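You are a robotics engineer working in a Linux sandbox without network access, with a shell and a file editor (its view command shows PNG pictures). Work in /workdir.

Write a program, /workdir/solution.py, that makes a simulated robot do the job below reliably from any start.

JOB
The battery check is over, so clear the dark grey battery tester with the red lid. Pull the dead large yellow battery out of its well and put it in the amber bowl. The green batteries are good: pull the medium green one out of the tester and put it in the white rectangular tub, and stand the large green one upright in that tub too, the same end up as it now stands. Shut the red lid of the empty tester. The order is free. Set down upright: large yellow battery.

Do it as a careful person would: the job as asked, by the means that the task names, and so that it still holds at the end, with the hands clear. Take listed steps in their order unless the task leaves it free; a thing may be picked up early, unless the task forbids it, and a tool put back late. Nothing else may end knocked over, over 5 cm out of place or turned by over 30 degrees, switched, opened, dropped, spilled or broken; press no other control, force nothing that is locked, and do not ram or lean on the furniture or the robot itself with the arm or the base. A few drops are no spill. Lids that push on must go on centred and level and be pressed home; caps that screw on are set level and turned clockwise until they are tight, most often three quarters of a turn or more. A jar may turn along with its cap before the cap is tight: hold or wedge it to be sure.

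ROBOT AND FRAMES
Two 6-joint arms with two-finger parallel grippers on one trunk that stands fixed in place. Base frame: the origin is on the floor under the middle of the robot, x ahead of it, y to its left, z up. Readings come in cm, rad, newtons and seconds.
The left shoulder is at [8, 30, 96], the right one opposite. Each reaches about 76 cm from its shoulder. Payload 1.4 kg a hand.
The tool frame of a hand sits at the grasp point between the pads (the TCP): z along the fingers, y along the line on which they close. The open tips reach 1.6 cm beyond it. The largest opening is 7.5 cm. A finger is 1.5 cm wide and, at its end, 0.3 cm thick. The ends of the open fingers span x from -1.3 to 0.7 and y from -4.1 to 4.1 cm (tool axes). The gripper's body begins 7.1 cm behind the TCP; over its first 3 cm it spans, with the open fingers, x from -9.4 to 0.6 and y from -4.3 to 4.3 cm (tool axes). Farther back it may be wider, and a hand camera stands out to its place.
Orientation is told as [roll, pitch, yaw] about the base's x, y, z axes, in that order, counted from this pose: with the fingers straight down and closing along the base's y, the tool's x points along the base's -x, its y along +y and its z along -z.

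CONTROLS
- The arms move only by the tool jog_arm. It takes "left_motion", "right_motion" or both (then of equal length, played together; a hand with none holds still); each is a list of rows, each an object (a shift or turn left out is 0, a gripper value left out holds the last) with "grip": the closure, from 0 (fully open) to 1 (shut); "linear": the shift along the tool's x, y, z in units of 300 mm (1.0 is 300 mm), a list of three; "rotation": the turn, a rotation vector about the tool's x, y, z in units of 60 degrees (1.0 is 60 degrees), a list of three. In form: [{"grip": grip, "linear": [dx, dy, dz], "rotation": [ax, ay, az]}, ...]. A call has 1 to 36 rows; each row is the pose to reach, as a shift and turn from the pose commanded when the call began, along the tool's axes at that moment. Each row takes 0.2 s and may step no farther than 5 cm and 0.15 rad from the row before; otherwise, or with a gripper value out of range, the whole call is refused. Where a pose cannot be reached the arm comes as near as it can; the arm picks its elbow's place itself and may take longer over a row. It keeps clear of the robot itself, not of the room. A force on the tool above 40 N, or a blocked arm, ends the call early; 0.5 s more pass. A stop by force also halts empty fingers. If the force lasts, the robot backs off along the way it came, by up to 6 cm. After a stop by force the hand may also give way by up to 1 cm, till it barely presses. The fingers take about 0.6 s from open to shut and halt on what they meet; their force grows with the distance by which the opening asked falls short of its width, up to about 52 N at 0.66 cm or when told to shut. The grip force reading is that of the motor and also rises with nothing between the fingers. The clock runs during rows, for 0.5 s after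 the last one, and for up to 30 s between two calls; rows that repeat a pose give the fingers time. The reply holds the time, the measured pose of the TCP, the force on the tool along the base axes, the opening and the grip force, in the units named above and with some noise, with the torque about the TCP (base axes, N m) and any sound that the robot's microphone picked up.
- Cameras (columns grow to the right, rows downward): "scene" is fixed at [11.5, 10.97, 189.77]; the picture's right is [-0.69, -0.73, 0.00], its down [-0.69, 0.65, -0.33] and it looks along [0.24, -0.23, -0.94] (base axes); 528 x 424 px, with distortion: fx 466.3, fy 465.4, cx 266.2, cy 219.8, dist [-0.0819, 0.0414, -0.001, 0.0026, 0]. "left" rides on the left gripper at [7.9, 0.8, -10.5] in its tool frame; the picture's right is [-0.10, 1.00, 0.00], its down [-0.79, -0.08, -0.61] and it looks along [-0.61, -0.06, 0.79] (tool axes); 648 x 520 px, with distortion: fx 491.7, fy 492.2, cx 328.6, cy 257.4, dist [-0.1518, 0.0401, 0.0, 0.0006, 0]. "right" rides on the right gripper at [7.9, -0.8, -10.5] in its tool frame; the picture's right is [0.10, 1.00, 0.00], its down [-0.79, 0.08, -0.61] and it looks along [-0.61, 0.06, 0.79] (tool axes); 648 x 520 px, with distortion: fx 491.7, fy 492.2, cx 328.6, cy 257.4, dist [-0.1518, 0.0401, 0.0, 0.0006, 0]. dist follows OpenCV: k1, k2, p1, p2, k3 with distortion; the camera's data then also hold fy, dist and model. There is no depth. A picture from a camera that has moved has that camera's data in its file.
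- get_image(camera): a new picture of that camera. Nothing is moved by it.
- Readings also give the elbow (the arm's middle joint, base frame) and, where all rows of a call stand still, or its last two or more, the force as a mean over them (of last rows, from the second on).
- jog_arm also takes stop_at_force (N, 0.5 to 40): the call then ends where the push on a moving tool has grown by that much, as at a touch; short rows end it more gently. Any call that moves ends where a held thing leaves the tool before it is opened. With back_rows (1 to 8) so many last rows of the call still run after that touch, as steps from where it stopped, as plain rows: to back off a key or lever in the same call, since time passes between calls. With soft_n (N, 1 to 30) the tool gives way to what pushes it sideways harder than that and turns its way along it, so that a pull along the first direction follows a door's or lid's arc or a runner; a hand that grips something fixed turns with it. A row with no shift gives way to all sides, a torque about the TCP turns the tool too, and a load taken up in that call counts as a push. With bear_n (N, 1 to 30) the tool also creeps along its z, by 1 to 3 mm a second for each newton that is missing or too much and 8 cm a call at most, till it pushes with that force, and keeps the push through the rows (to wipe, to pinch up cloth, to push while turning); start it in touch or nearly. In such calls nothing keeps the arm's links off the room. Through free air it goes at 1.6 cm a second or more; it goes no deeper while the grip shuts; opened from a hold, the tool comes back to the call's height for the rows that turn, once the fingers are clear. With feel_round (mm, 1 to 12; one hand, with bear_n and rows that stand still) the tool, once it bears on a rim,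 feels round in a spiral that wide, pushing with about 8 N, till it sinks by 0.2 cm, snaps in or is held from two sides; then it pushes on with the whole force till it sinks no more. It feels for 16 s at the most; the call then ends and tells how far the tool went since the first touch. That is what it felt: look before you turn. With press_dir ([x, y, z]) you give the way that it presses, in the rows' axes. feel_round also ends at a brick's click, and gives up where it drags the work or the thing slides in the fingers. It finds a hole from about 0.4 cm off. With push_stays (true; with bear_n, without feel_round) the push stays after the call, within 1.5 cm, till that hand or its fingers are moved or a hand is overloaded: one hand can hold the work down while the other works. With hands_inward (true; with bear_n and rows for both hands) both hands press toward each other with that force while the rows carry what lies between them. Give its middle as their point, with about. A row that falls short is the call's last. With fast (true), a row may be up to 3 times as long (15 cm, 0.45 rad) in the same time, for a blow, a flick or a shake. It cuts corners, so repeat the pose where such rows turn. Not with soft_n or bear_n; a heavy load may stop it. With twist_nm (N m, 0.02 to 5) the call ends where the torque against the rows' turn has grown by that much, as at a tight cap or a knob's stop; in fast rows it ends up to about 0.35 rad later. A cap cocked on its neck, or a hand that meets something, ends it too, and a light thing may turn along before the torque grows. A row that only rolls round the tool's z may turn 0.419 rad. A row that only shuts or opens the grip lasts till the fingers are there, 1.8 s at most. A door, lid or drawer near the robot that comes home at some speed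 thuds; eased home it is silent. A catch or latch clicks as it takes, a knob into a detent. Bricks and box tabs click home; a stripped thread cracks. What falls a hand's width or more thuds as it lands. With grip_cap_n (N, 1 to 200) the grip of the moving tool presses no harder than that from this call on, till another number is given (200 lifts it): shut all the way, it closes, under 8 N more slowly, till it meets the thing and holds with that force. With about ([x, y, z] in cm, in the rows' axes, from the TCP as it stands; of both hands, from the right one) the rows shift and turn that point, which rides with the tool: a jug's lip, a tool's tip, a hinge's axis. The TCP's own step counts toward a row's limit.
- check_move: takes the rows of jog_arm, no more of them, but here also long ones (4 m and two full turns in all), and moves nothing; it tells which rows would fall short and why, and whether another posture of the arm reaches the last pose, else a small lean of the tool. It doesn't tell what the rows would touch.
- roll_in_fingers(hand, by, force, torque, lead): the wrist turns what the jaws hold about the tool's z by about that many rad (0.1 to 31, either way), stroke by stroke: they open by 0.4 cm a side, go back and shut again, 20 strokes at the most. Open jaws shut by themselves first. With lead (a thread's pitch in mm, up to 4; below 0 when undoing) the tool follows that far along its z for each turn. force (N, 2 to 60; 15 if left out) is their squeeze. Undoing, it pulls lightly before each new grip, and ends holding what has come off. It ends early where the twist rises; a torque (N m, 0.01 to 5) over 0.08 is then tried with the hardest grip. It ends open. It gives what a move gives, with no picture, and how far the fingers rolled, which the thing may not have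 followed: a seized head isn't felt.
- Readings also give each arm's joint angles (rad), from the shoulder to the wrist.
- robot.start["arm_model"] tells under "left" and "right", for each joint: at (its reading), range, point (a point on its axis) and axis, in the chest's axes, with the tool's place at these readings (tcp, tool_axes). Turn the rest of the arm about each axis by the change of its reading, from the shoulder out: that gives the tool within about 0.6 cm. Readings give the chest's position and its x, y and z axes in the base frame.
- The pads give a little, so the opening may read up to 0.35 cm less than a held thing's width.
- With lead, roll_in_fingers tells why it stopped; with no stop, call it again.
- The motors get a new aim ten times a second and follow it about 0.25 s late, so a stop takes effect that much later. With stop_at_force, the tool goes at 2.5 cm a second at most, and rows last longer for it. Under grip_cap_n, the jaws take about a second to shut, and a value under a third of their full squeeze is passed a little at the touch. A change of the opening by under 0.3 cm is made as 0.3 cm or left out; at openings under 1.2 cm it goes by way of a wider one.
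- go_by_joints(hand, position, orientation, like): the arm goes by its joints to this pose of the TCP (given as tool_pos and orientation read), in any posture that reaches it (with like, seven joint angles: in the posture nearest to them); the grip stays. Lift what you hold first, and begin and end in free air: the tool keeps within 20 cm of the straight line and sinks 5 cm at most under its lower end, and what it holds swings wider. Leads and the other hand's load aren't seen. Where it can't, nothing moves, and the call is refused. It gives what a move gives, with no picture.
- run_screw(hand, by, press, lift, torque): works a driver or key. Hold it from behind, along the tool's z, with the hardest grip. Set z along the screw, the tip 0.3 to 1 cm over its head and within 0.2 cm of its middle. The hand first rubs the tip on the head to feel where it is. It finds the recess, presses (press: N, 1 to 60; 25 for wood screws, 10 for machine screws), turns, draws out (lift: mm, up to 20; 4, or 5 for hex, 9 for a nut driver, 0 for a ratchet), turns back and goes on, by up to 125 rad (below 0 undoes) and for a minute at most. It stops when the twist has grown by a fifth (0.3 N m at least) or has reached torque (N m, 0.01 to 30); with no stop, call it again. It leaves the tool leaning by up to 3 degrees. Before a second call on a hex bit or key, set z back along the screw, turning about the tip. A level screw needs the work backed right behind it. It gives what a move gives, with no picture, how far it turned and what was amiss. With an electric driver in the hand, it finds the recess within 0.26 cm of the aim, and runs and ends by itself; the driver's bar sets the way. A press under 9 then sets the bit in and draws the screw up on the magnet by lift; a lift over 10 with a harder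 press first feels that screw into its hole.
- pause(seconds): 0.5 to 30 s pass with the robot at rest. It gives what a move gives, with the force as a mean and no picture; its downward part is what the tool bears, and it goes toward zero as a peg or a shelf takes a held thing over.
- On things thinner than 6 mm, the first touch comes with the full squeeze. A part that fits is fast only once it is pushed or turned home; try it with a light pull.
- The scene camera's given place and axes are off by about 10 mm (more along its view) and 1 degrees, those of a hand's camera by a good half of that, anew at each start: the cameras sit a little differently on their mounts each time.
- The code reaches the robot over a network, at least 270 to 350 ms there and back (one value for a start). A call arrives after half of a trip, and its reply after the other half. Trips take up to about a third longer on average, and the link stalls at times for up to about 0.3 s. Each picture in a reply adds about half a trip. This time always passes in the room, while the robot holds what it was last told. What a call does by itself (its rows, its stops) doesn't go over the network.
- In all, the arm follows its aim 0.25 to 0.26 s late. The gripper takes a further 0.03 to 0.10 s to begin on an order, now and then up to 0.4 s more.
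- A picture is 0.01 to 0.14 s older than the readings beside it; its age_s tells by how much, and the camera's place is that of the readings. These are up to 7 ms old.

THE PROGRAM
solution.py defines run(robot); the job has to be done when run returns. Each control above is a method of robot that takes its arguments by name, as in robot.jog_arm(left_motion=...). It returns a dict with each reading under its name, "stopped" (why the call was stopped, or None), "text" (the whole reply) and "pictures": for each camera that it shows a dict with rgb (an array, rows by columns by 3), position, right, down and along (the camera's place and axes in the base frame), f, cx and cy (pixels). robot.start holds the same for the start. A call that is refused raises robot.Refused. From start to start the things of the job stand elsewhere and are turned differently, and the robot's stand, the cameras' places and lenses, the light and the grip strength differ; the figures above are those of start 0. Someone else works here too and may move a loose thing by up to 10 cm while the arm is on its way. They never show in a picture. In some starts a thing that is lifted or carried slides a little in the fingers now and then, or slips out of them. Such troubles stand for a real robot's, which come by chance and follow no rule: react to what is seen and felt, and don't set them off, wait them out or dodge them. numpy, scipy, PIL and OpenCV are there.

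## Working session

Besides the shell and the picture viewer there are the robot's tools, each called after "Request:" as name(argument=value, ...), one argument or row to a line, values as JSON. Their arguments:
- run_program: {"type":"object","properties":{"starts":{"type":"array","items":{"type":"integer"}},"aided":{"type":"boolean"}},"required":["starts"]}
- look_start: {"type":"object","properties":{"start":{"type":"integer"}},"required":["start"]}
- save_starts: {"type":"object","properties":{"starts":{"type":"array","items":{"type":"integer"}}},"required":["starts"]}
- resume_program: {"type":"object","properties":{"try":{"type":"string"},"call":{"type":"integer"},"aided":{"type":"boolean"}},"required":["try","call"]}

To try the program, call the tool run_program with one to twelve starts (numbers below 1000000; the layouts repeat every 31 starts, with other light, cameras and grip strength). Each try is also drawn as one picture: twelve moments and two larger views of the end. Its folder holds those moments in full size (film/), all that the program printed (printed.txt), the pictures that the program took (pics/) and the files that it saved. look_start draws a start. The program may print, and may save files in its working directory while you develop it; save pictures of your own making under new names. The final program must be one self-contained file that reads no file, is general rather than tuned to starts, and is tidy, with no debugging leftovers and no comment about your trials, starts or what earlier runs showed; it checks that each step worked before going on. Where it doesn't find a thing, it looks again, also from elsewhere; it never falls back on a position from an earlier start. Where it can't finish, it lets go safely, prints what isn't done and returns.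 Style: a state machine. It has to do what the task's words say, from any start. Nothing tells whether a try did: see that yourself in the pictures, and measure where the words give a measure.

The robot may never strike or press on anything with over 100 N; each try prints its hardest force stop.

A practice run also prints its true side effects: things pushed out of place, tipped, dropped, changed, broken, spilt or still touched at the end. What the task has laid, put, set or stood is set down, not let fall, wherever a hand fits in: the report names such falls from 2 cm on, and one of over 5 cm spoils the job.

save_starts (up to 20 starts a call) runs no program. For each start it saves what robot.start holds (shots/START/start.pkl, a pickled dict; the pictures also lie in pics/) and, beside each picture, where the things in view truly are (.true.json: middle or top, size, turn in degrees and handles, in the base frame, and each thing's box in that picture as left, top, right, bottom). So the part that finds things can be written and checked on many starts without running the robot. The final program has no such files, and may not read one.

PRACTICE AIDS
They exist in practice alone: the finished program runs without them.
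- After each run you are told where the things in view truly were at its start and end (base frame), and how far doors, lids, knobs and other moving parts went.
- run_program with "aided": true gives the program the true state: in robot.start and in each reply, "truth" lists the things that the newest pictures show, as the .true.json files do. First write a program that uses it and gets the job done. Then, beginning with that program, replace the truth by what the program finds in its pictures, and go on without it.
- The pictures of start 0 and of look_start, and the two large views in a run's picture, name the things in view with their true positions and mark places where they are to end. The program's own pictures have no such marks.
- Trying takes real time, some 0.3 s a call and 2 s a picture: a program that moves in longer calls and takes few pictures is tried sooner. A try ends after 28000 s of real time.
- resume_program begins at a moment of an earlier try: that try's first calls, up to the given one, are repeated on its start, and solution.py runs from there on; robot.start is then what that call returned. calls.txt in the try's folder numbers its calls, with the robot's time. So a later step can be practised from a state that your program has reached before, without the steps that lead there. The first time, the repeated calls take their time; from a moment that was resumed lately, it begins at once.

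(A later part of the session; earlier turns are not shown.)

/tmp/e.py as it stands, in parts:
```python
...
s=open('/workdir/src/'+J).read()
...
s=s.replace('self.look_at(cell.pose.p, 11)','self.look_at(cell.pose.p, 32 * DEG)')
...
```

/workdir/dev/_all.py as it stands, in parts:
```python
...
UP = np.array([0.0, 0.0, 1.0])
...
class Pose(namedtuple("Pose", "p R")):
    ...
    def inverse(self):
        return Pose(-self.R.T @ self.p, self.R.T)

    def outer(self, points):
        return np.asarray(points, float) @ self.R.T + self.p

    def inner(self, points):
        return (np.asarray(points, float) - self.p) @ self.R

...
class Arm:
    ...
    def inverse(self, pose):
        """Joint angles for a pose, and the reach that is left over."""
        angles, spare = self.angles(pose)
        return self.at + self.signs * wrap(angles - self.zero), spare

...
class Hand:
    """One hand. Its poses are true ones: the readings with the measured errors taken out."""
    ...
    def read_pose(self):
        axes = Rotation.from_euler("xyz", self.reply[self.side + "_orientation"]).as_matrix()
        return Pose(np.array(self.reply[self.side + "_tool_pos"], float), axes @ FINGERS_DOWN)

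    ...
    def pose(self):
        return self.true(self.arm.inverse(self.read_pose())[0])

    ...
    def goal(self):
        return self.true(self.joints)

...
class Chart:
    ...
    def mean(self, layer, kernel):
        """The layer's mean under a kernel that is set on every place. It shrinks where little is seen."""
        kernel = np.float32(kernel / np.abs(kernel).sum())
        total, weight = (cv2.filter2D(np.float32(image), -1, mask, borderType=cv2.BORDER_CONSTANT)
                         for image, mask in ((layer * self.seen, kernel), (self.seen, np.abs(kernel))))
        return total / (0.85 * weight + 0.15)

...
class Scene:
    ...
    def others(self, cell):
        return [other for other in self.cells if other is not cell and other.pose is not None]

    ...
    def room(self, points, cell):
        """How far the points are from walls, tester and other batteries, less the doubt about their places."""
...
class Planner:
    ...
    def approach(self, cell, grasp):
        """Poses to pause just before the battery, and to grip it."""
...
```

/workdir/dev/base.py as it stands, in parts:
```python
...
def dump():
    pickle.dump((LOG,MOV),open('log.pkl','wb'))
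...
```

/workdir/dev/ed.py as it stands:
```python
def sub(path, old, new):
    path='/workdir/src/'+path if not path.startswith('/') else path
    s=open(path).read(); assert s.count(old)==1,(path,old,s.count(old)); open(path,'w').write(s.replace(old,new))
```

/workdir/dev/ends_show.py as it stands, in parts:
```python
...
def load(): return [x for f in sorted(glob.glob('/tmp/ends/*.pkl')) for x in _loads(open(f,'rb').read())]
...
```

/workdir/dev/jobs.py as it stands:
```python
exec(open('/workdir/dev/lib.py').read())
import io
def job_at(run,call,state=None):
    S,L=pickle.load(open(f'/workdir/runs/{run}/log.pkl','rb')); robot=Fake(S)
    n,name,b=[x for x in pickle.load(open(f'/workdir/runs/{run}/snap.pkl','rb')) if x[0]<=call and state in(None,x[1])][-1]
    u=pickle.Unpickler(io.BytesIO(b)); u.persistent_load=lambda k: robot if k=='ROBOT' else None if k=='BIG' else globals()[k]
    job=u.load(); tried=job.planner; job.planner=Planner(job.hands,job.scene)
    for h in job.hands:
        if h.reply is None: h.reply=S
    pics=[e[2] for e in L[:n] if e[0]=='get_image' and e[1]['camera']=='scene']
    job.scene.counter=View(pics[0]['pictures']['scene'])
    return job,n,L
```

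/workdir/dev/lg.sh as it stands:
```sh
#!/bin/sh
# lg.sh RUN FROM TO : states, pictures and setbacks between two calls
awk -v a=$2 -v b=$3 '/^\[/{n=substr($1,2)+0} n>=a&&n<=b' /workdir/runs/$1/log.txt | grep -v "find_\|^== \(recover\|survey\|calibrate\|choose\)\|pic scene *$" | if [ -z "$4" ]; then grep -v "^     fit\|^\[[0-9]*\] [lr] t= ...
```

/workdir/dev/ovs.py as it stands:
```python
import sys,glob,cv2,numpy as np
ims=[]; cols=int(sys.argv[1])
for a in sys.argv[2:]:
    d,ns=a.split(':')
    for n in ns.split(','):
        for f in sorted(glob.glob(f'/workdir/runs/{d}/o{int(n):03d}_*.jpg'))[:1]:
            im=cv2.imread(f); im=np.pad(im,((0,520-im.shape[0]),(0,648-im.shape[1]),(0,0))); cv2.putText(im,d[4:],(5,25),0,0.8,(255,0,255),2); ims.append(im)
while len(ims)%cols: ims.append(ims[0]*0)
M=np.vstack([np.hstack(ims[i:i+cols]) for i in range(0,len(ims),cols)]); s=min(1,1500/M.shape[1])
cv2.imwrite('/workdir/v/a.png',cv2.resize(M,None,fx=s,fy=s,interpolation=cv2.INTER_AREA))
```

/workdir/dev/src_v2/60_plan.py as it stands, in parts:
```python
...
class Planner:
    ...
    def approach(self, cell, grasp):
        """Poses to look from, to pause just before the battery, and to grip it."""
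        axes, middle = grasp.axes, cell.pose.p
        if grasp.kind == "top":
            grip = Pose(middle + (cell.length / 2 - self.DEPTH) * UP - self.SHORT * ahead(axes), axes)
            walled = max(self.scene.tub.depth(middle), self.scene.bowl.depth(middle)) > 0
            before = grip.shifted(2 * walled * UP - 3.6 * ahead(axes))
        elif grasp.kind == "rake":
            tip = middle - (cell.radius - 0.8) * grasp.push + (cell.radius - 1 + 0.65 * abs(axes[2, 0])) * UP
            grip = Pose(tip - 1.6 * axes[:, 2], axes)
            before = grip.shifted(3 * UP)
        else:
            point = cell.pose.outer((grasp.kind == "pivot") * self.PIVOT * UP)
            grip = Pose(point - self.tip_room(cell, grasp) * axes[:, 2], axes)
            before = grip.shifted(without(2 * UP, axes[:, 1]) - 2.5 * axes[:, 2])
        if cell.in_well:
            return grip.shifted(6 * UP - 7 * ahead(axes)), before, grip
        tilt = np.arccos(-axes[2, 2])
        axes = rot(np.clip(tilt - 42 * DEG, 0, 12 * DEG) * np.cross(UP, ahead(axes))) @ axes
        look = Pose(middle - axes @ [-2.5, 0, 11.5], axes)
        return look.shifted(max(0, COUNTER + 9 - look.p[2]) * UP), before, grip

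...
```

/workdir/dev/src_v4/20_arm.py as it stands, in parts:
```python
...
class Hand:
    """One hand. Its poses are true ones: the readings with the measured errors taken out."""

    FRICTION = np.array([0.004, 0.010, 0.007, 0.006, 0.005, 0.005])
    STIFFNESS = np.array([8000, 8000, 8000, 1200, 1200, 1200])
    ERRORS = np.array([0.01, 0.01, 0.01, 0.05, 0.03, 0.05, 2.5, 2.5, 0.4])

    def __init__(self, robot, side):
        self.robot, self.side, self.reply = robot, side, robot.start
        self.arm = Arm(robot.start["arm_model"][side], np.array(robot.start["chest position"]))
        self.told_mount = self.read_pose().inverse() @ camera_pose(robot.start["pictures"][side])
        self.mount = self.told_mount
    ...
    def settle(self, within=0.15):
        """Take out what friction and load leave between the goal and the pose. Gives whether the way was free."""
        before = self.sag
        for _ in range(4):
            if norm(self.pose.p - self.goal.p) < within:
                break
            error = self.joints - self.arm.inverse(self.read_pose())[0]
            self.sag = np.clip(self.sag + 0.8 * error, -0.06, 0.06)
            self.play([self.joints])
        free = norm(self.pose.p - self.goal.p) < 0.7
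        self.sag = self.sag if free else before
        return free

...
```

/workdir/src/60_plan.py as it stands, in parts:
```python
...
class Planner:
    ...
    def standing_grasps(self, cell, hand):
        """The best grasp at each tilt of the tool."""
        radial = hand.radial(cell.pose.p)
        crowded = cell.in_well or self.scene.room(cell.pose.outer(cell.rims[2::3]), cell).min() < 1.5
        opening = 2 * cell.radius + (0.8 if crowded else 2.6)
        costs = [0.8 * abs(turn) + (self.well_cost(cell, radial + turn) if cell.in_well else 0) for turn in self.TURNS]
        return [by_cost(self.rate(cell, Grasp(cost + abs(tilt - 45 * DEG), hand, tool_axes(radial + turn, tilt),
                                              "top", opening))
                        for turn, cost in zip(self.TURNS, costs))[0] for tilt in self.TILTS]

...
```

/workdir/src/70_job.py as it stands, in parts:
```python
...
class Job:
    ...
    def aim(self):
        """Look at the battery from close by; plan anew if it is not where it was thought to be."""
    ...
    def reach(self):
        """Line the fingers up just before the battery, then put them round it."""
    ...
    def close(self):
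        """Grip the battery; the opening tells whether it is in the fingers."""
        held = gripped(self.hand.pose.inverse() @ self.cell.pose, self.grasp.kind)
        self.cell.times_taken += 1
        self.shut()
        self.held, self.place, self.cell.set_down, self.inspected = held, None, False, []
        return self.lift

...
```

Request:
run_program(
  starts=[47,48,49,50,33,34],
)

```text
start 47: the program ran to its end; ended at 320 s after 183 calls; force stops 0; side effects: none; picture: runs/053_start47/film.png
truly, at the start (base frame, cm): large battery middle [52.0, 13.4, 95.6], turned -90.0 degrees; amber bowl middle [49.4, 32.0, 93.6], turned -177.0 degrees; medium battery middle [52.0, 9.2, 96.2], turned -90.0 degrees; battery tub middle [38.6, -20.2, 93.4], turned 111.0 degrees; large battery middle [43.2, 9.0, 94.4], turned -85.0 degrees; battery tester lid middle [55.4, 10.0, 101.3], turned to 100.0 degrees (shut 0.0, open 100.0); headlamp head middle [46.0, -58.9, 95.0], turned to 0.0 degrees (shut 0.0, open 60.0); battery tester middle [51.2, 10.0, 95.0], turned -90.0 degrees; headlamp middle [50.4, -59.4, 95.8], turned -96.0 degrees; led candle middle [59.1, 47.4, 99.4], turned 10.0 degrees; headlamp band middle [54.0, -65.7, 93.1], its own corners [[48.3, -63.0, 91.5], [49.1, -55.4, 91.5], [49.1, -55.4, 94.7], [48.3, -63.0, 94.7]], 18% lying open; bunch of bananas middle [62.8, -42.6, 107.7], turned -90.0 degrees; banana stand middle [65.2, -40.8, 106.5], turned -90.0 degrees
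truly, at the end (base frame, cm): large battery middle [50.4, 30.5, 95.0], turned -78.0 degrees; amber bowl middle [49.4, 32.0, 93.6], turned -177.0 degrees; medium battery middle [37.8, -16.3, 93.1], turned -145.0 degrees; battery tub middle [38.6, -20.2, 93.4], turned 111.0 degrees; large battery middle [41.5, -22.7, 94.8], turned -121.0 degrees; battery tester lid middle [52.6, 10.1, 99.2], turned to -0.0 degrees (shut 0.0, open 100.0); headlamp switch middle [46.7, -59.0, 98.2], slid to -0.0 (shut 0.0, open 0.2); headlamp head middle [46.0, -58.9, 95.0], turned to 0.0 degrees (shut 0.0, open 60.0); headlamp middle [50.4, -59.4, 95.8], turned -96.0 degrees; led candle middle [59.1, 47.4, 99.4], turned 10.0 degrees; bunch of bananas middle [62.8, -42.6, 107.7], turned -90.0 degrees; led candle middle [59.4, -58.5, 100.6], turned 110.0 degrees; headlamp band middle [54.0, -65.7, 93.1], its own corners [[48.3, -63.0, 91.5], [49.1, -55.4, 91.5], [49.1, -55.4, 94.7], [48.3, -63.0, 94.7]], 18% lying open; short flashlight middle [45.5, -75.7, 98.8], turned -160.0 degrees; banana stand middle [65.2, -40.8, 106.5], turned -90.0 degrees; bunch of bananas middle [62.6, 66.3, 108.7], turned -90.0 degrees
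truly, parts that move: battery tester lid turns from 0 (shut) to 100 (open) degrees: 100 at the start, -0 to 100 on the way, -0 at the end; headlamp head turns from 0 (shut) to 60 (open) degrees: 0 at the start, 0 to 0 on the way, 0 at the end; two-way radio weather key slides from 0 (shut) to 2 (open) mm: -0 at the start, -0 to -0 on the way, -0 at the end; two-way radio talk key slides from 0 (shut) to 2 (open) mm: -0 at the start, -0 to -0 on the way, -0 at the end; two-way radio two key slides from 0 (shut) to 1 (open) mm: -0 at the start, -0 to -0 on the way, -0 at the end; two-way radio one key slides from 0 (shut) to 1 (open) mm: -0 at the start, -0 to -0 on the way, -0 at the end; two-way radio four key slides from 0 (shut) to 1 (open) mm: -0 at the start, -0 to -0 on the way, -0 at the end; two-way radio seven key slides from 0 (shut) to 1 (open) mm: -0 at the start, -0 to -0 on the way, -0 at the end
carry: the left arm stopped: stopped in row 10 (left hand): the held thing left the tool; the commanded pose is now the measured one
The job is done.

start 48: the program ran to its end; ended at 245 s after 144 calls; force stops 0; side effects: none; picture: runs/053_start48/film.png
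truly, at the start (base frame, cm): large battery middle [52.0, 3.4, 95.6], turned -90.0 degrees; amber bowl middle [38.9, 27.3, 93.6], turned -99.0 degrees; medium battery middle [52.0, -0.8, 96.2], turned -90.0 degrees; battery tub middle [42.0, -29.1, 93.4], turned 96.0 degrees; large battery middle [48.0, -13.2, 94.4], turned -109.0 degrees; battery tester lid middle [55.4, 0.0, 101.3], turned to 100.0 degrees (shut 0.0, open 100.0); led candle middle [59.1, 37.4, 99.4], turned 10.0 degrees; headlamp head middle [46.0, -68.9, 95.0], turned to 0.0 degrees (shut 0.0, open 60.0); headlamp middle [50.4, -69.4, 95.8], turned -96.0 degrees; battery tester middle [51.2, 0.0, 95.0], turned -90.0 degrees; bunch of bananas middle [62.8, -52.6, 107.7], turned -90.0 degrees; led candle middle [60.6, -27.7, 99.3], turned 60.0 degrees; banana stand middle [65.2, -50.8, 106.5], turned -90.0 degrees; headlamp band middle [54.0, -75.7, 93.1], its own corners [[48.3, -73.0, 91.5], [49.1, -65.4, 91.5], [49.1, -65.4, 94.7], [48.3, -73.0, 94.7]], 18% lying open; banana stand middle [65.1, 55.7, 106.5], turned -90.0 degrees
truly, at the end (base frame, cm): large battery middle [36.7, 26.7, 95.0], turned -41.0 degrees; amber bowl middle [38.9, 27.3, 93.6], turned -99.0 degrees; medium battery middle [41.9, -24.7, 94.3], turned -96.0 degrees; battery tub middle [42.0, -29.1, 93.4], turned 96.0 degrees; large battery middle [43.7, -32.8, 94.8], turned -128.0 degrees; battery tester lid middle [52.6, -0.3, 99.2], turned to -0.0 degrees (shut 0.0, open 100.0); petroleum jelly tub middle [35.4, 75.3, 96.1], turned -88.0 degrees; led candle middle [59.1, 37.4, 99.4], turned 10.0 degrees; headlamp switch middle [46.7, -69.0, 98.2], slid to -0.0 (shut 0.0, open 0.2); headlamp head middle [46.0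, -68.9, 95.0], turned to 0.0 degrees (shut 0.0, open 60.0); bunch of bananas middle [62.6, 56.3, 108.7], turned -90.0 degrees; led candle middle [60.6, -27.7, 99.3], turned 60.0 degrees; bunch of bananas middle [62.8, -52.6, 107.7], turned -90.0 degrees; headlamp middle [50.4, -69.4, 95.8], turned -96.0 degrees; banana stand middle [65.2, -50.8, 106.5], turned -90.0 degrees; banana stand middle [65.1, 55.7, 106.5], turned -90.0 degrees
truly, parts that move: battery tester lid turns from 0 (shut) to 100 (open) degrees: 100 at the start, -0 to 100 on the way, -0 at the end; headlamp head turns from 0 (shut) to 60 (open) degrees: 0 at the start, 0 to 0 on the way, 0 at the end; two-way radio three key slides from 0 (shut) to 1 (open) mm: -0 at the start, -0 to -0 on the way, -0 at the end; two-way radio six key slides from 0 (shut) to 1 (open) mm: -0 at the start, -0 to -0 on the way, -0 at the end; two-way radio zero key slides from 0 (shut) to 1 (open) mm: -0 at the start, -0 to -0 on the way, -0 at the end; two-way radio nine key slides from 0 (shut) to 1 (open) mm: -0 at the start, -0 to -0 on the way, -0 at the end; tap lever turns from 0 (shut) to 35 (open) degrees: 0 at the start, 0 to 0 on the way, 0 at the end; two-way radio weather key slides from 0 (shut) to 2 (open) mm: -0 at the start, -0 to -0 on the way, -0 at the end
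The job is done.

start 49: the program ran to its end; ended at 260 s after 146 calls; force stops 0; side effects: none; picture: runs/053_start49/film.png
truly, at the start (base frame, cm): large battery middle [57.0, 8.4, 95.6], turned -90.0 degrees; amber bowl middle [57.1, 23.2, 93.6], turned -3.0 degrees; medium battery middle [57.0, 4.2, 96.2], turned -90.0 degrees; battery tub middle [42.8, -17.9, 93.4], turned -86.0 degrees; large battery middle [45.4, 2.7, 94.4], turned -80.0 degrees; battery tester lid middle [60.4, 5.0, 101.3], turned to 100.0 degrees (shut 0.0, open 100.0); battery tester middle [56.2, 5.0, 95.0], turned -90.0 degrees; led candle middle [64.1, 42.4, 99.4], turned 10.0 degrees; led candle middle [65.6, -22.7, 99.3], turned 60.0 degrees; banana stand middle [70.2, -45.8, 106.5], turned -90.0 degrees
truly, at the end (base frame, cm): large battery middle [57.4, 22.5, 95.0], turned -85.0 degrees; amber bowl middle [57.1, 23.2, 93.6], turned -3.0 degrees; medium battery middle [43.5, -18.5, 94.3], turned -89.0 degrees; battery tub middle [42.8, -17.9, 93.4], turned -86.0 degrees; large battery middle [43.8, -12.0, 94.8], turned -96.0 degrees; battery tester lid middle [57.5, 5.2, 99.2], turned to -0.0 degrees (shut 0.0, open 100.0); headlamp switch middle [51.7, -64.0, 98.2], slid to -0.0 (shut 0.0, open 0.2); headlamp head middle [51.0, -63.9, 95.0], turned to 0.0 degrees (shut 0.0, open 60.0); led candle middle [64.1, 42.4, 99.4], turned 10.0 degrees; headlamp middle [55.4, -64.4, 95.8], turned -96.0 degrees; bunch of bananas middle [67.8, -47.6, 107.7], turned -90.0 degrees
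truly, parts that move: battery tester lid turns from 0 (shut) to 100 (open) degrees: 100 at the start, -0 to 100 on the way, -0 at the end; tap lever turns from 0 (shut) to 35 (open) degrees: 0 at the start, 0 to 0 on the way, 0 at the end; soap pump head slides from 0 (shut) to 14 (open) mm: -0 at the start, -0 to -0 on the way, -0 at the end; headlamp switch slides from 0 (shut) to 2 (open) mm: -0 at the start, -0 to -0 on the way, -0 at the end; headlamp head turns from 0 (shut) to 60 (open) degrees: 0 at the start, 0 to 0 on the way, 0 at the end
The job is done.

start 50: the program ran to its end; ended at 444 s after 236 calls; force stops 0; side effects: none; picture: runs/053_start50/film.png
truly, at the start (base frame, cm): large battery middle [67.0, 18.4, 95.6], turned -90.0 degrees; amber bowl middle [65.1, 34.1, 93.6], turned 91.0 degrees; medium battery middle [67.0, 14.2, 96.2], turned -90.0 degrees; battery tub middle [57.4, -16.7, 93.4], turned 96.0 degrees; large battery middle [54.1, 6.6, 94.4], turned -28.0 degrees; battery tester lid middle [70.4, 15.0, 101.3], turned to 100.0 degrees (shut 0.0, open 100.0); battery tester middle [66.2, 15.0, 95.0], turned -90.0 degrees; led candle middle [75.6, -12.7, 99.3], turned 60.0 degrees; led candle middle [74.1, 52.4, 99.4], turned 10.0 degrees; bunch of bananas middle [77.8, -37.6, 107.7], turned -90.0 degrees; banana stand middle [80.2, -35.8, 106.5], turned -90.0 degrees
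truly, at the end (base frame, cm): large battery middle [65.8, 34.2, 95.0], turned -75.0 degrees; amber bowl middle [65.1, 34.1, 93.6], turned 91.0 degrees; medium battery middle [58.9, -20.7, 94.3], turned -120.0 degrees; battery tub middle [57.4, -16.7, 93.4], turned 96.0 degrees; large battery middle [57.7, -12.8, 94.8], turned -47.0 degrees; battery tester lid middle [67.5, 15.2, 99.2], turned to -0.0 degrees (shut 0.0, open 100.0); headlamp switch middle [61.7, -54.0, 98.2], slid to -0.0 (shut 0.0, open 0.2); headlamp head middle [61.0, -53.9, 95.0], turned to 0.0 degrees (shut 0.0, open 60.0); tail cap middle [60.5, -70.7, 107.2], turned -160.0 degrees; short flashlight switch middle [59.9, -68.9, 95.8], slid to -0.0 (shut 0.0, open 0.2); headlamp middle [65.4, -54.4, 95.8], turned -96.0 degrees; short flashlight middle [60.5, -70.7, 98.8], turned -160.0 degrees
truly, parts that move: battery tester lid turns from 0 (shut) to 100 (open) degrees: 100 at the start, -0 to 100 on the way, -0 at the end; headlamp head turns from 0 (shut) to 60 (open) degrees: 0 at the start, 0 to 0 on the way, 0 at the end; two-way radio power knob turns from 0 (shut) to 240 (open) degrees: 0 at the start, 0 to 0 on the way, 0 at the end; two-way radio weather key slides from 0 (shut) to 2 (open) mm: -0 at the start, -0 to -0 on the way, -0 at the end; two-way radio one key slides from 0 (shut) to 1 (open) mm: -0 at the start, -0 to -0 on the way, -0 at the end; two-way radio four key slides from 0 (shut) to 1 (open) mm: -0 at the start, -0 to -0 on the way, -0 at the end; two-way radio two key slides from 0 (shut) to 1 (open) mm: -0 at the start, -0 to -0 on the way, -0 at the end; two-way radio seven key slides from 0 (shut) to 1 (open) mm: -0 at the start, -0 to -0 on the way, -0 at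 the end
lift: the medium green battery has slid in the fingers
The job is done.

start 33: the program ran to its end; ended at 339 s after 195 calls; force stops 0; side effects: none; picture: runs/053_start33/film.png
truly, at the start (base frame, cm): large battery middle [67.0, 18.4, 95.6], turned -90.0 degrees; amber bowl middle [57.0, 40.9, 93.6], turned -159.0 degrees; medium battery middle [67.0, 14.2, 96.2], turned -90.0 degrees; battery tub middle [58.0, -15.6, 93.4], turned -20.0 degrees; large battery middle [54.0, 14.0, 94.4], turned 87.0 degrees; battery tester lid middle [70.4, 15.0, 101.3], turned to 100.0 degrees (shut 0.0, open 100.0); battery tester middle [66.2, 15.0, 95.0], turned -90.0 degrees; headlamp head middle [61.0, -53.9, 95.0], turned to 0.0 degrees (shut 0.0, open 60.0); headlamp switch middle [61.7, -54.0, 98.2], slid to -0.0 (shut 0.0, open 0.2); headlamp middle [65.4, -54.4, 95.8], turned -96.0 degrees; led candle middle [75.6, -12.7, 99.3], turned 60.0 degrees; led candle middle [74.1, 52.4, 99.4], turned 10.0 degrees; headlamp band middle [69.0, -60.7, 93.1], its own corners [[63.3, -58.0, 91.5], [64.1, -50.4, 91.5], [64.1, -50.4, 94.7], [63.3, -58.0, 94.7]], 18% lying open; bunch of bananas middle [77.8, -37.6, 107.7], turned -90.0 degrees; banana stand middle [80.2, -35.8, 106.5], turned -90.0 degrees; led candle middle [74.4, -53.5, 100.6], turned 110.0 degrees
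truly, at the end (base frame, cm): large battery middle [57.8, 40.0, 95.0], turned -65.0 degrees; amber bowl middle [57.0, 40.9, 93.6], turned -160.0 degrees; medium battery middle [54.9, -13.8, 94.3], turned -119.0 degrees; battery tub middle [58.0, -15.6, 93.4], turned -20.0 degrees; large battery middle [62.6, -15.5, 94.8], turned 77.0 degrees; battery tester lid middle [67.2, 15.1, 99.2], turned to -0.0 degrees (shut 0.0, open 100.0); headlamp switch middle [61.7, -54.0, 98.2], slid to -0.0 (shut 0.0, open 0.2); headlamp head middle [61.0, -53.9, 95.0], turned to 0.0 degrees (shut 0.0, open 60.0); tail cap middle [60.5, -70.7, 107.2], turned -160.0 degrees; headlamp middle [65.4, -54.4, 95.8], turned -96.0 degrees; short flashlight switch middle [59.9, -68.9, 95.8], slid to -0.0 (shut 0.0, open 0.2); short flashlight middle [60.5, -70.7, 98.8], turned -160.0 degrees
truly, parts that move: battery tester lid turns from 0 (shut) to 100 (open) degrees: 100 at the start, -0 to 100 on the way, -0 at the end; headlamp head turns from 0 (shut) to 60 (open) degrees: 0 at the start, 0 to 0 on the way, 0 at the end; headlamp switch slides from 0 (shut) to 2 (open) mm: -0 at the start, -0 to -0 on the way, -0 at the end; two-way radio talk key slides from 0 (shut) to 2 (open) mm: -0 at the start, -0 to -0 on the way, -0 at the end; tap lever turns from 0 (shut) to 35 (open) degrees: 0 at the start, 0 to 0 on the way, 0 at the end; short flashlight switch slides from 0 (shut) to 2 (open) mm: -0 at the start, -0 to -0 on the way, -0 at the end; two-way radio seven key slides from 0 (shut) to 1 (open) mm: -0 at the start, -0 to -0 on the way, -0 at the end; two-way radio four key slides from 0 (shut) to 1 (open) mm: -0 at the start, -0 to -0 on the way, -0 at the end
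The job is done.

start 34: the program ran to its end; ended at 368 s after 200 calls; force stops 0; side effects: none; picture: runs/053_start34/film.png
truly, at the start (base frame, cm): large battery middle [67.0, 18.4, 95.6], turned -90.0 degrees; amber bowl middle [60.0, 37.0, 93.6], turned 85.0 degrees; medium battery middle [67.0, 14.2, 96.2], turned -90.0 degrees; battery tub middle [60.8, -12.8, 93.4], turned -81.0 degrees; large battery middle [54.0, 11.7, 94.4], turned -51.0 degrees; battery tester lid middle [70.4, 15.0, 101.3], turned to 100.0 degrees (shut 0.0, open 100.0); battery tester middle [66.2, 15.0, 95.0], turned -90.0 degrees; led candle middle [75.6, -12.7, 99.3], turned 60.0 degrees; led candle middle [74.1, 52.4, 99.4], turned 10.0 degrees; bunch of bananas middle [77.8, -37.6, 107.7], turned -90.0 degrees; banana stand middle [80.2, -35.8, 106.5], turned -90.0 degrees
truly, at the end (base frame, cm): large battery middle [60.5, 37.1, 95.0], turned -72.0 degrees; amber bowl middle [60.0, 37.0, 93.6], turned 85.0 degrees; medium battery middle [61.6, -15.2, 94.3], turned -114.0 degrees; battery tub middle [60.8, -12.8, 93.4], turned -81.0 degrees; large battery middle [60.0, -7.3, 94.8], turned -70.0 degrees; battery tester lid middle [68.5, 15.2, 99.2], turned to -0.0 degrees (shut 0.0, open 100.0); headlamp switch middle [61.7, -54.0, 98.2], slid to -0.0 (shut 0.0, open 0.2); headlamp head middle [61.0, -53.9, 95.0], turned to 0.0 degrees (shut 0.0, open 60.0)
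truly, parts that move: battery tester lid turns from 0 (shut) to 100 (open) degrees: 100 at the start, -0 to 100 on the way, -0 at the end; two-way radio talk key slides from 0 (shut) to 2 (open) mm: -0 at the start, -0 to -0 on the way, -0 at the end; tap lever turns from 0 (shut) to 35 (open) degrees: 0 at the start, 0 to 0 on the way, 0 at the end; headlamp head turns from 0 (shut) to 60 (open) degrees: 0 at the start, 0 to 0 on the way, 0 at the end; headlamp switch slides from 0 (shut) to 2 (open) mm: -0 at the start, -0 to -0 on the way, -0 at the end; two-way radio power knob turns from 0 (shut) to 240 (open) degrees: 0 at the start, 0 to 0 on the way, 0 at the end; two-way radio weather key slides from 0 (shut) to 2 (open) mm: -0 at the start, -0 to -0 on the way, -0 at the end; two-way radio one key slides from 0 (shut) to 1 (open) mm: -0 at the start, -0 to -0 on the way, -0 at the end
The job is done.
```

```bash
cd /workdir && for r in 47 50; do echo "--- $r"; dev/lg.sh 053_start$r 0 400 | cut -c1-190 | grep -v "pic \|end_evid\|route\|== \(reach\|close\|lift\|carry\|release\|verify\)"; done; echo; grep -n "find_tester\|^== " runs/053_start34/log.txt | cut -c1-90 | tail -32
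```

```text
--- 47
     plan ('large green', ('right', 'top', 0.7))
== aim large green top o5.8 right t 45 tilt 45 yaw 47 slope 0 skew 0 at [43.41  9.58 94.31] up [0. 0. 1.]
== lower large green place [ 40.25 -23.46  91.8 ] axis [0. 0. 1.] c0.6 True held [ 0.98 -0.02  1.65] [-0.71  0.01 -0.71]
     plan ('large yellow', ('left', 'top', 0.5))
     plan ('medium green', ('right', 'top', 0.9))
== aim large yellow top o4.0 left t 45 tilt 45 yaw -9 slope 0 skew 0 at [52.31 13.8  95.65] up [0. 0. 1.]
== lower large yellow place [49.5 32.  92.1] axis [0. 0. 1.] c0.0 True held [1.17 0.02 1.13] [-0.67 -0.   -0.74]
     plan ('medium green', ('left', 'top', 0.4))
== aim medium green top o3.3 left t 45 tilt 45 yaw -13 slope 0 skew 0 at [51.99 10.45 96.21] up [0. 0. 1.]
[107] l t=168 n=18 read=[ 44.84  -4.16 101.83] F=[ 0.9 -0.2  0.3] w=0.0 gf=45.4 stopped in row 10 (left hand): the held thing left the tool; 
!! SETBACK carry the left arm stopped: stopped in row 10 (left hand): the held thing left the tool; 
== search medium green 
     patches [([48.28, -5.13])]
== examine medium green 
     plan ('medium green', ('left', 'side', 1.3))
== aim medium green side o4.2 left t 126 tilt 36 yaw -58 slope 6 skew 3 at [47.98 -6.58 92.49] up [ 0.36 -0.93 -0.01]
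== lower medium green place [ 37.5  -15.79  91.8 ] axis [ 0.57 -0.82  0.01] c0.4 True held [-0.07  0.    1.29] [-0.83 -0.    0.56]
== check_lid  
     lid_angle 100
== pull_lid  
== press_lid  
[168] l t=282 n=9 read=[ 50.27  10.43 101.23] F=[ 1.1 -0.4  1.1] w=0.0 gf=39.7  ['heard: click']
== check_lid  
     lid_angle 0
== inspect  
== finish  
--- 50
== search large green 
     patches [([54.78,  7.94])]
     plan ('large green', ('right', 'top', 1.1))
== aim large green top o5.8 right t 50 tilt 50 yaw 39 slope 0 skew 0 at [54.08  9.01 94.26] up [0. 0. 1.]
== lower large green place [ 57.08 -10.77  91.8 ] axis [0. 0. 1.] c0.6 True held [ 1.02 -0.01  1.08] [-0.76  0.   -0.65]
     plan ('large yellow', ('left', 'top', 0.7))
     plan ('medium green', ('left', 'top', 7.1))
== aim large yellow top o4.0 left t 60 tilt 60 yaw -8 slope 0 skew 0 at [67.16 21.14 95.65] up [0. 0. 1.]
== lower large yellow place [65.25 37.   92.1 ] axis [-0. -0.  1.] c0.0 True held [ 1.37 -0.02  1.03] [-0.87  0.01 -0.49]
     plan ('medium green', ('left', 'top', 5.5))
== aim medium green top o3.3 left t 55 tilt 55 yaw -12 slope 0 skew 0 at [66.77 17.07 96.31] up [0. 0. 1.]
== lower medium green place [51.3   3.21 91.4 ] axis [ 0. -0.  1.] c4.0 False held [0.28 0.   1.07] [-0.8   0.   -0.61]
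     plan ('medium green', ('right', 'top', 0.7))
== aim medium green top o5.1 right t 40 tilt 40 yaw 35 slope 0 skew 0 at [52.45  2.62 93.58] up [0. 0. 1.]
== put_back medium green 
== search medium green 
     patches []
== examine medium green 
     plan ('medium green', ('right', 'top', 3.3))
== aim medium green top o5.1 right t 45 tilt 45 yaw 35 slope 0 skew 0 at [53.39  3.06 93.98] up [0. 0. 1.]
== lower medium green place [ 57.92 -18.73  91.8 ] axis [-0. -0.  1.] c0.2 True held [0.32 0.07 1.17] [-0.76  0.02 -0.65]
== check_lid  
     lid_angle 100
== pull_lid  
== press_lid  
[221] l t=405 n=9 read=[64.78 15.53 99.83] F=[-4.9  1.1 -1.9] w=0.0 gf=44.1  ['heard: click']
== check_lid  
     lid_angle 0
== inspect  
== finish  

129:== close large yellow battery 
131:== lift large yellow battery 
139:== carry large yellow battery 
153:== lower large yellow battery place [61.75 37.75 92.1 ] axis [-0. -0.  1.] c0.0 True h
163:== release large yellow battery 
166:== verify large yellow battery 
173:== choose large yellow battery 
175:== aim medium green battery top o3.3 left t 55 tilt 55 yaw -14 slope 0 skew 0 at [68.5
181:== reach medium green battery 
192:== close medium green battery 
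194:== lift medium green battery 
202:== carry medium green battery 
213:== lower medium green battery place [53.19  4.04 91.4 ] axis [-0.  0.  1.] c4.5 False 
222:== release medium green battery 
225:== verify medium green battery 
232:== choose medium green battery 
235:== aim medium green battery top o5.1 right t 45 tilt 45 yaw 25 slope 0 skew 0 at [53.9
242:== reach medium green battery 
252:== close medium green battery 
254:== lift medium green battery 
260:== carry medium green battery 
271:== lower medium green battery place [ 63.19 -15.94  91.8 ] axis [-0. -0.  1.] c0.2 Tru
277:== release medium green battery 
280:== verify medium green battery 
287:== choose medium green battery 
288:== check_lid  
294:== pull_lid  
300:== press_lid  
316:== check_lid  
322:== choose  
323:== inspect  
342:== finish  
```

```bash
cd /workdir && sed -n '175,201p;288,322p' runs/053_start34/log.txt | cut -c1-170
```

```text
== aim medium green battery top o3.3 left t 55 tilt 55 yaw -14 slope 0 skew 0 at [68.55 14.82 96.41] up [0. 0. 1.]
[93] l t=174 n=9 read=[ 55.63  16.91 107.59] F=[ 5.7 -0.9  4.2] w=7.5 gf=0.1  
[94] l t=175 n=4 read=[ 58.34  16.14 104.59] F=[-3.4  1.4 -1. ] w=7.5 gf=0.2  
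[95] pic left 
     fit [71.49 15.7  91.35] up=[0. 0. 1.] f=0.86 
[96] l t=178 n=4 read=[63.14 14.85 99.58] F=[-0.2  0.4  0.8] w=3.3 gf=0.0  
== reach medium green battery 
[97] l t=179 n=3 read=[63.99 14.67 98.42] F=[-11.1   3.3  -2.8] w=3.3 gf=0.1  
[98] l t=180 n=1 read=[64.12 14.87 96.93] F=[ 2.7 -0.7  1.3] w=3.3 gf=0.0  
[99] l t=181 n=1 read=[63.95 15.07 96.68] F=[-2.3 -0.4 -0.9] w=3.3 gf=0.0  
[100] l t=182 n=1 read=[63.98 15.25 96.66] F=[ 2.  -1.8  1.9] w=3.3 gf=0.0  
[101] l t=183 n=1 read=[63.88 15.43 96.38] F=[ 3.2 -1.8  1.5] w=3.3 gf=0.1  
[102] pic left 
     fit [71.16 16.   91.51] up=[0.01 0.01 1.  ] f=0.70 
[103] l t=186 n=7 read=[66.6  15.22 96.2 ] F=[-13.7   3.5  -3.4] w=3.3 gf=0.6  
[104] l t=187 n=1 read=[66.89 15.12 96.34] F=[-6.5  1.6 -0.1] w=3.3 gf=0.0  
[105] l t=188 n=1 read=[66.98 14.9  96.41] F=[-1.4  0.6 -0.8] w=3.3 gf=0.1  
== close medium green battery 
[106] l t=190 n=3 read=[67.   14.95 96.39] F=[-4.7  2.   0.2] w=2.44 gf=55.0  
== lift medium green battery 
[107] l t=192 n=7 read=[66.97 14.9  98.71] F=[-9.5  2.4 -4. ] w=2.44 gf=55.4  
[108] l t=193 n=1 read=[66.98 14.79 98.82] F=[-4.9  1.8 -2.9] w=2.44 gf=55.1  
[109] l t=194 n=1 read=[67.11 14.81 98.8 ] F=[ 8.9 -2.   1.6] w=2.44 gf=55.2  
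[110] l t=195 n=1 read=[67.01 14.89 98.94] F=[ 1.1  0.2 -2.1] w=2.44 gf=54.8  
[111] l t=196 n=1 read=[67.08 14.88 99.32] F=[-3.1  0.7 -3.3] w=2.44 gf=54.8  
[112] pic left 
     fit [69.4  14.93 99.31] up=[-0.03  0.    1.  ] f=0.80 tool [-0.21  0.03  1.72]
== check_lid  
[165] r t=289 n=16 read=[ 23.93 -42.68 108.89] F=[2.7 0.5 3.6] w=7.5 gf=0.0  
[166] l t=293 n=18 read=[ 54.05  17.75 107.88] F=[-10.    3.   -7.9] w=7.45 gf=0.0  
[167] pic left 
     fit [72.75 16.04 91.26] up=[-0.  0.  1.] f=0.96 
     lid_angle 100
== pull_lid  
[168] l t=300 n=23 read=[ 67.06  16.72 109.47] F=[6.  0.4 3.7] w=0.0 gf=42.4  
[169] l t=302 n=9 read=[ 73.93  15.99 109.52] F=[ 2.1 -0.8  2.2] w=0.0 gf=41.8  
[170] l t=303 n=1 read=[ 74.06  15.79 107.88] F=[-7.5  2.1 -0.9] w=0.0 gf=42.3  
[171] l t=304 n=1 read=[ 74.16  15.72 106.99] F=[-7.6  2.1 -1.2] w=0.0 gf=42.6  
[172] l t=311 n=29 read=[ 66.6   14.41 100.24] F=[-3.1  1.3  1.8] w=0.0 gf=42.1  
== press_lid  
[173] l t=313 n=5 read=[ 66.39  15.08 101.92] F=[-9.6  2.5 -3. ] w=0.0 gf=42.0  
[174] l t=314 n=1 read=[ 66.54  15.05 101.71] F=[-0.5  0.  -1. ] w=0.0 gf=42.1  
[175] l t=315 n=1 read=[ 66.43  15.15 101.8 ] F=[ 5.3 -2.1  1.9] w=0.0 gf=41.6  
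[176] l t=316 n=1 read=[ 66.37  15.19 102.24] F=[ 9.7 -3.5  2.1] w=0.0 gf=42.0  
[177] l t=317 n=1 read=[ 66.36  15.11 102.44] F=[ 7.4 -2.1 -0.6] w=0.0 gf=42.0  
[178] pic left 
     fit [72.63 16.24 91.91] up=[-0.08  0.    1.  ] f=0.66 
[179] l t=319 n=2 read=[ 65.83  15.35 102.37] F=[15.2 -4.1  3.9] w=0.0 gf=41.6  
[180] l t=320 n=1 read=[ 65.78  15.37 102.25] F=[ 0.6  0.4 -0.7] w=0.0 gf=42.0  
[181] l t=321 n=1 read=[ 65.79  15.3  102.33] F=[-7.5  3.2 -3.1] w=0.0 gf=42.3  
[182] l t=322 n=1 read=[ 65.97  15.32 102.13] F=[-0.1  0.1  1. ] w=0.0 gf=41.9  
[183] l t=323 n=1 read=[ 66.02  15.16 101.59] F=[-6.1  2.2 -1.6] w=0.0 gf=42.1  
[184] l t=325 n=6 read=[ 66.14  15.14 100.38] F=[-7.9  2.   1.6] w=0.0 gf=42.5  
[185] l t=328 n=9 read=[ 66.27  15.03 100.29] F=[ 9.8 -1.2  2. ] w=0.0 gf=42.2  ['heard: click']
[186] l t=330 n=6 read=[ 66.19  15.18 100.92] F=[ 7.7 -2.   1.1] w=0.0 gf=42.0  
== check_lid  
[187] l t=332 n=4 read=[ 63.33  15.71 104.29] F=[ 4.9 -1.1  1.9] w=7.5 gf=0.0  
[188] l t=334 n=8 read=[ 53.04  17.79 105.41] F=[-5.4  1.7 -3.8] w=7.5 gf=0.1  
[189] pic left 
     fit [72.76 16.36 91.3 ] up=[-0.  0.  1.] f=0.87 
     lid_angle 0
== choose  
```

```bash
cd /workdir && cat > /tmp/t.py <<'E'
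exec(open('/workdir/dev/jobs.py').read())
job,n,L=job_at('053_start34',105,'close')
c,h,p=job.cell,job.hand,job.planner
b,g=p.approach(c,job.grasp)
print(n,'cell',c.pose.p,'before',b.p,'grip',g.p,'goal',h.goal.p,'pose',h.pose.p,'sag',h.sag,'offs',h.offsets,h.shift)
for k in range(95,107):
    e=L[k-1]
    if e[0]=='jog_arm':
        h.reply=e[2]; P=h.pose; print(k,P.p,'tip',P.outer([0.65,0,1.6]))
E
python3 /tmp/t.py; python3 dev/ovs.py 3 053_start34:95,102,112
```

```text
105 cell [68.23 15.11 96.33] before [64.44 16.03 97.33] grip [67.94 15.18 97.33] goal [67.94 15.19 97.34] pose [67.9  15.28 97.22] sag [-0.    0.01 -0.   -0.01  0.01  0.  ] offs [-0.    0.   -0.   -0.06  0.03 -0.01] [-0.21  0.05 -0.12]
96 [ 64.    15.22 100.45] tip [64.99 14.95 99.06]
97 [64.85 15.04 99.29] tip [65.84 14.78 97.9 ]
98 [65.01 15.24 97.77] tip [65.96 14.99 96.34]
99 [64.86 15.43 97.5 ] tip [65.78 15.2  96.06]
100 [64.88 15.62 97.49] tip [65.81 15.39 96.04]
101 [64.79 15.8  97.2 ] tip [65.7  15.58 95.75]
103 [67.53 15.6  96.99] tip [68.41 15.39 95.51]
104 [67.81 15.5  97.14] tip [68.71 15.28 95.68]
105 [67.9  15.28 97.22] tip [68.8  15.06 95.77]
106 [67.92 15.33 97.2 ] tip [68.82 15.11 95.74]
```

View /workdir/v/a.png

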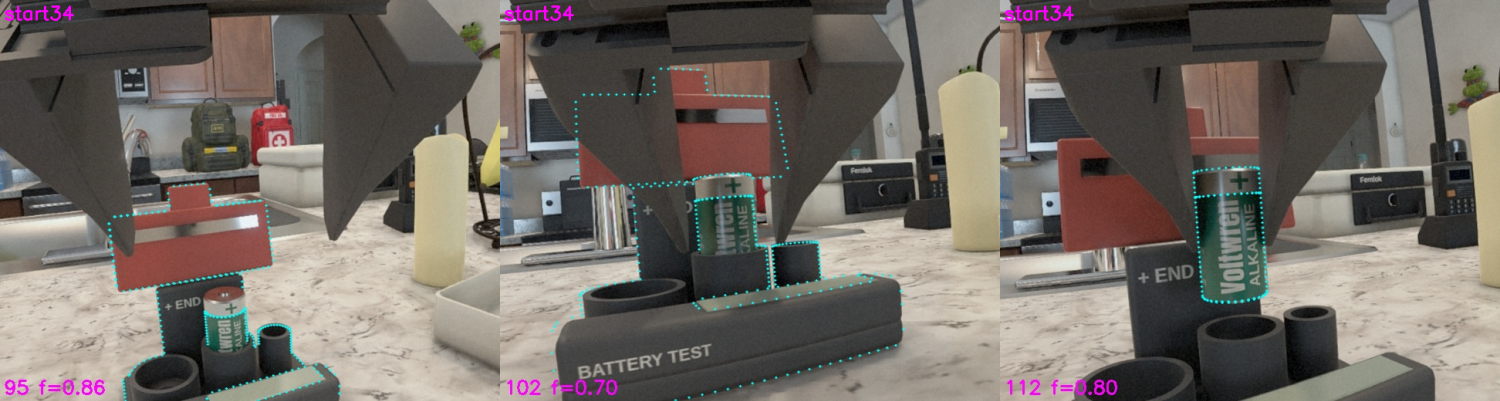

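```bash
cd /workdir && cat > dev/dragtest.py <<'E'
exec(open('/workdir/dev/jobs.py').read())
import glob,os
class Replay:
    class Refused(Exception): pass
    def __init__(s,L,n,start): s.L,s.n,s.start=L,n,start
    def __getattr__(s,name):
        def call(**kw):
            e=s.L[s.n]; assert e[0]==name,(e[0],name); s.n+=1; return e[2]
        return call
rows=[]
_play=Hand.play
def play(self,path,opening=None):
    rec=dict(j0=self.joints.copy(),path=[p.copy() for p in path],d0=self.drag.copy(),sag=self.sag.copy())
    _play(self,path,opening)
    rec.update(d1=self.drag.copy(),read=self.arm.inverse(self.read_pose())[0],err=self.goal.inner(self.pose.p),dz=self.pose.p[2]-self.goal.p[2]); REC.append(rec)
Hand.play=play
for d in sorted(glob.glob('/workdir/runs/'+sys.argv[1]+'_start*')):
    run=os.path.basename(d)
    for n,name,b in pickle.load(open(d+'/snap.pkl','rb')):
        if name!='aim': continue
        try:
            job,n,L=job_at(run,n,'aim'); REC=[]
            for c in job.cells: c.__dict__.setdefault('times_taken',1); c.core=np.linspace(-UP,UP,5)*(c.length/2-c.radius)
            R=Replay(L,n,None); job.scene.robot=R
            for h in job.hands: h.robot=R
            nx=job.aim()
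            if nx.__name__!='reach': continue
            job.reach(); rows.append((run,n,REC))
        except Exception as e: print(run,n,'ERR',repr(e)[:80])
pickle.dump(rows,open('/tmp/drag_%s.pkl'%sys.argv[1][-2:],'wb')); print(len(rows))
E
(python3 dev/dragtest.py 052 & python3 dev/dragtest.py 053; wait; python3 dev/dragtest.py 049 & python3 dev/dragtest.py 045; wait) 2>&1 | tail -20
```

```text
22
21
18
045_start2 181 ERR Setback('the medium green battery is not where it was')
045_start2 231 ERR Setback('the medium green battery is not where it was')
045_start2 257 ERR Setback('the medium green battery is not where it was')
045_start2 318 ERR Setback('the medium green battery is not where it was')
045_start2 377 ERR Setback('the medium green battery is not where it was')
045_start2 396 ERR Setback('the medium green battery has moved')
045_start2 409 ERR Setback('the medium green battery is not where it was')
045_start2 426 ERR Setback('the medium green battery is not where it was')
25
```

```bash
cd /workdir && cat > /tmp/t.py <<'E'
import pickle,numpy as np,glob
np.set_printoptions(precision=2,suppress=True,linewidth=200)
rows=sum([pickle.load(open(f,'rb')) for f in glob.glob('/tmp/drag_*.pkl')],[])
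F0=np.array([0.004, 0.010, 0.007, 0.006, 0.005, 0.005])
# play-operator model over all plays: predicted reading = command - friction state
def resid(scale,alt):
    F=F0*scale; out=[]
    for run,n,REC in rows:
        f=None; cmd=None; prev=None
        for i,r in enumerate(REC):
            d=r['d0'].copy(); j=r['j0'].copy()
            if f is None: f=d*scale; cmd=j+r['sag']+d
            for p in r['path']:
                d=np.clip(d+p-j,-F0,F0); j=p; c=j+r['sag']+d
                f=np.clip(f+c-cmd,-F,F); cmd=c
            e=r['read']-(cmd-f)
            if prev is not None and i>2: out.append((len(r['path'])>4,e-prev,r['read']-j-(pe)))
            prev=e; pe=r['read']-j
    return out
for s in (0,0.25,0.5,0.75,1,1.25,1.5,2):
    o=resid(s,0)
    A=np.array([x[1] for x in o if x[0]])*1000; B=np.array([x[1] for x in o if not x[0]])*1000
    print(s,len(A),'approach rms',np.sqrt((A**2).mean(0)),len(B),'settle rms',np.sqrt((B**2).mean(0)))
A=np.array([x[2] for x in o if x[0]])*1000; print('present change of error in approach',np.sqrt((A**2).mean(0)),A.mean(0))
E=[]
for run,n,REC in rows:
    k=max(i for i,r in enumerate(REC) if len(r['path'])>4); E.append((REC[k-1]['err'][1],REC[k]['err'][1],REC[k]['dz']))
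E=np.array(E); print(np.abs(E).mean(0),np.sort(np.abs(E[:,1]))[-10:],np.sort(E[:,2])[:10],np.sort(E[:,2])[-10:])
E
python3 /tmp/t.py
```

```text
0 86 approach rms [ 2.82 16.39 14.67 13.6   5.77  3.89] 601 settle rms [1.81 6.84 8.59 6.77 3.   2.43]
0.25 86 approach rms [ 2.21 14.12 12.95 12.23  4.79  3.08] 601 settle rms [1.64 6.16 7.44 6.07 2.83 2.19]
0.5 86 approach rms [ 1.98 11.73 11.58 10.74  4.07  2.54] 601 settle rms [1.63 5.36 6.62 5.73 2.85 2.11]
0.75 86 approach rms [ 1.95  9.41 10.44  9.43  3.45  2.18] 601 settle rms [1.7  4.56 6.11 5.64 2.9  2.1 ]
1 86 approach rms [1.85 7.23 9.65 8.37 3.16 2.02] 601 settle rms [1.76 3.78 5.92 5.71 2.97 2.14]
1.25 86 approach rms [1.77 5.57 9.25 7.65 3.06 1.95] 601 settle rms [1.8  3.21 6.08 5.86 3.07 2.16]
1.5 86 approach rms [1.84 4.81 9.26 7.37 3.05 1.96] 601 settle rms [1.86 3.01 6.46 6.02 3.2  2.21]
2 86 approach rms [ 2.37  6.5  10.08  8.48  3.24  2.26] 601 settle rms [2.12 3.78 7.7  6.41 3.4  2.38]
present change of error in approach [ 2.4  11.65 12.49  8.84  4.98  3.39] [ 0.3  -7.22  6.24  1.14  1.68  0.83]
[0.04 0.08 0.42] [0.17 0.18 0.19 0.19 0.22 0.24 0.28 0.28 0.29 0.3 ] [-1.21 -0.73 -0.72 -0.7  -0.65 -0.63 -0.62 -0.57 -0.56 -0.55] [0.79 0.92 0.93 1.02 1.1  1.21 1.23 1.29 1.42 1.45]
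```

```bash
cd /workdir && cp -r src dev/src_v5 && python3 - <<'E'
import sys; sys.path.insert(0,'/workdir/dev')
from ed import sub
sub('20_arm.py','''    FRICTION = np.array([0.004, 0.010, 0.007, 0.006, 0.005, 0.005])''','''    FRICTION = np.array([0.004, 0.013, 0.008, 0.007, 0.005, 0.005])''')
sub('20_arm.py','''            error = self.joints - self.arm.inverse(self.read_pose())[0]
            self.sag = np.clip(self.sag + 0.8 * error, -0.06, 0.06)
''','''            lead = self.drag + 0.8 * (self.joints - self.arm.inverse(self.read_pose())[0])
            self.drag = np.clip(lead, -self.FRICTION, self.FRICTION)
            self.sag = np.clip(self.sag + lead - self.drag, -0.06, 0.06)
''')
sub('60_plan.py','''        crowded = cell.in_well or self.scene.room(cell.pose.outer(cell.rims[2::3]), cell).min() < 1.5
        opening = 2 * cell.radius + (0.8 if crowded else 2.6)
''','''        if cell.in_well:
            gap = 0.8 if any(other.in_well for other in self.scene.others(cell)) else 1.4
        else:
            gap = 0.8 if self.scene.room(cell.pose.outer(cell.rims[2::3]), cell).min() < 1.5 else 2.6
''')
sub('60_plan.py','''                                              "top", opening))''','''                                              "top", 2 * cell.radius + gap))''')
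E
./mk.sh
```

```text
2125 solution.py
```

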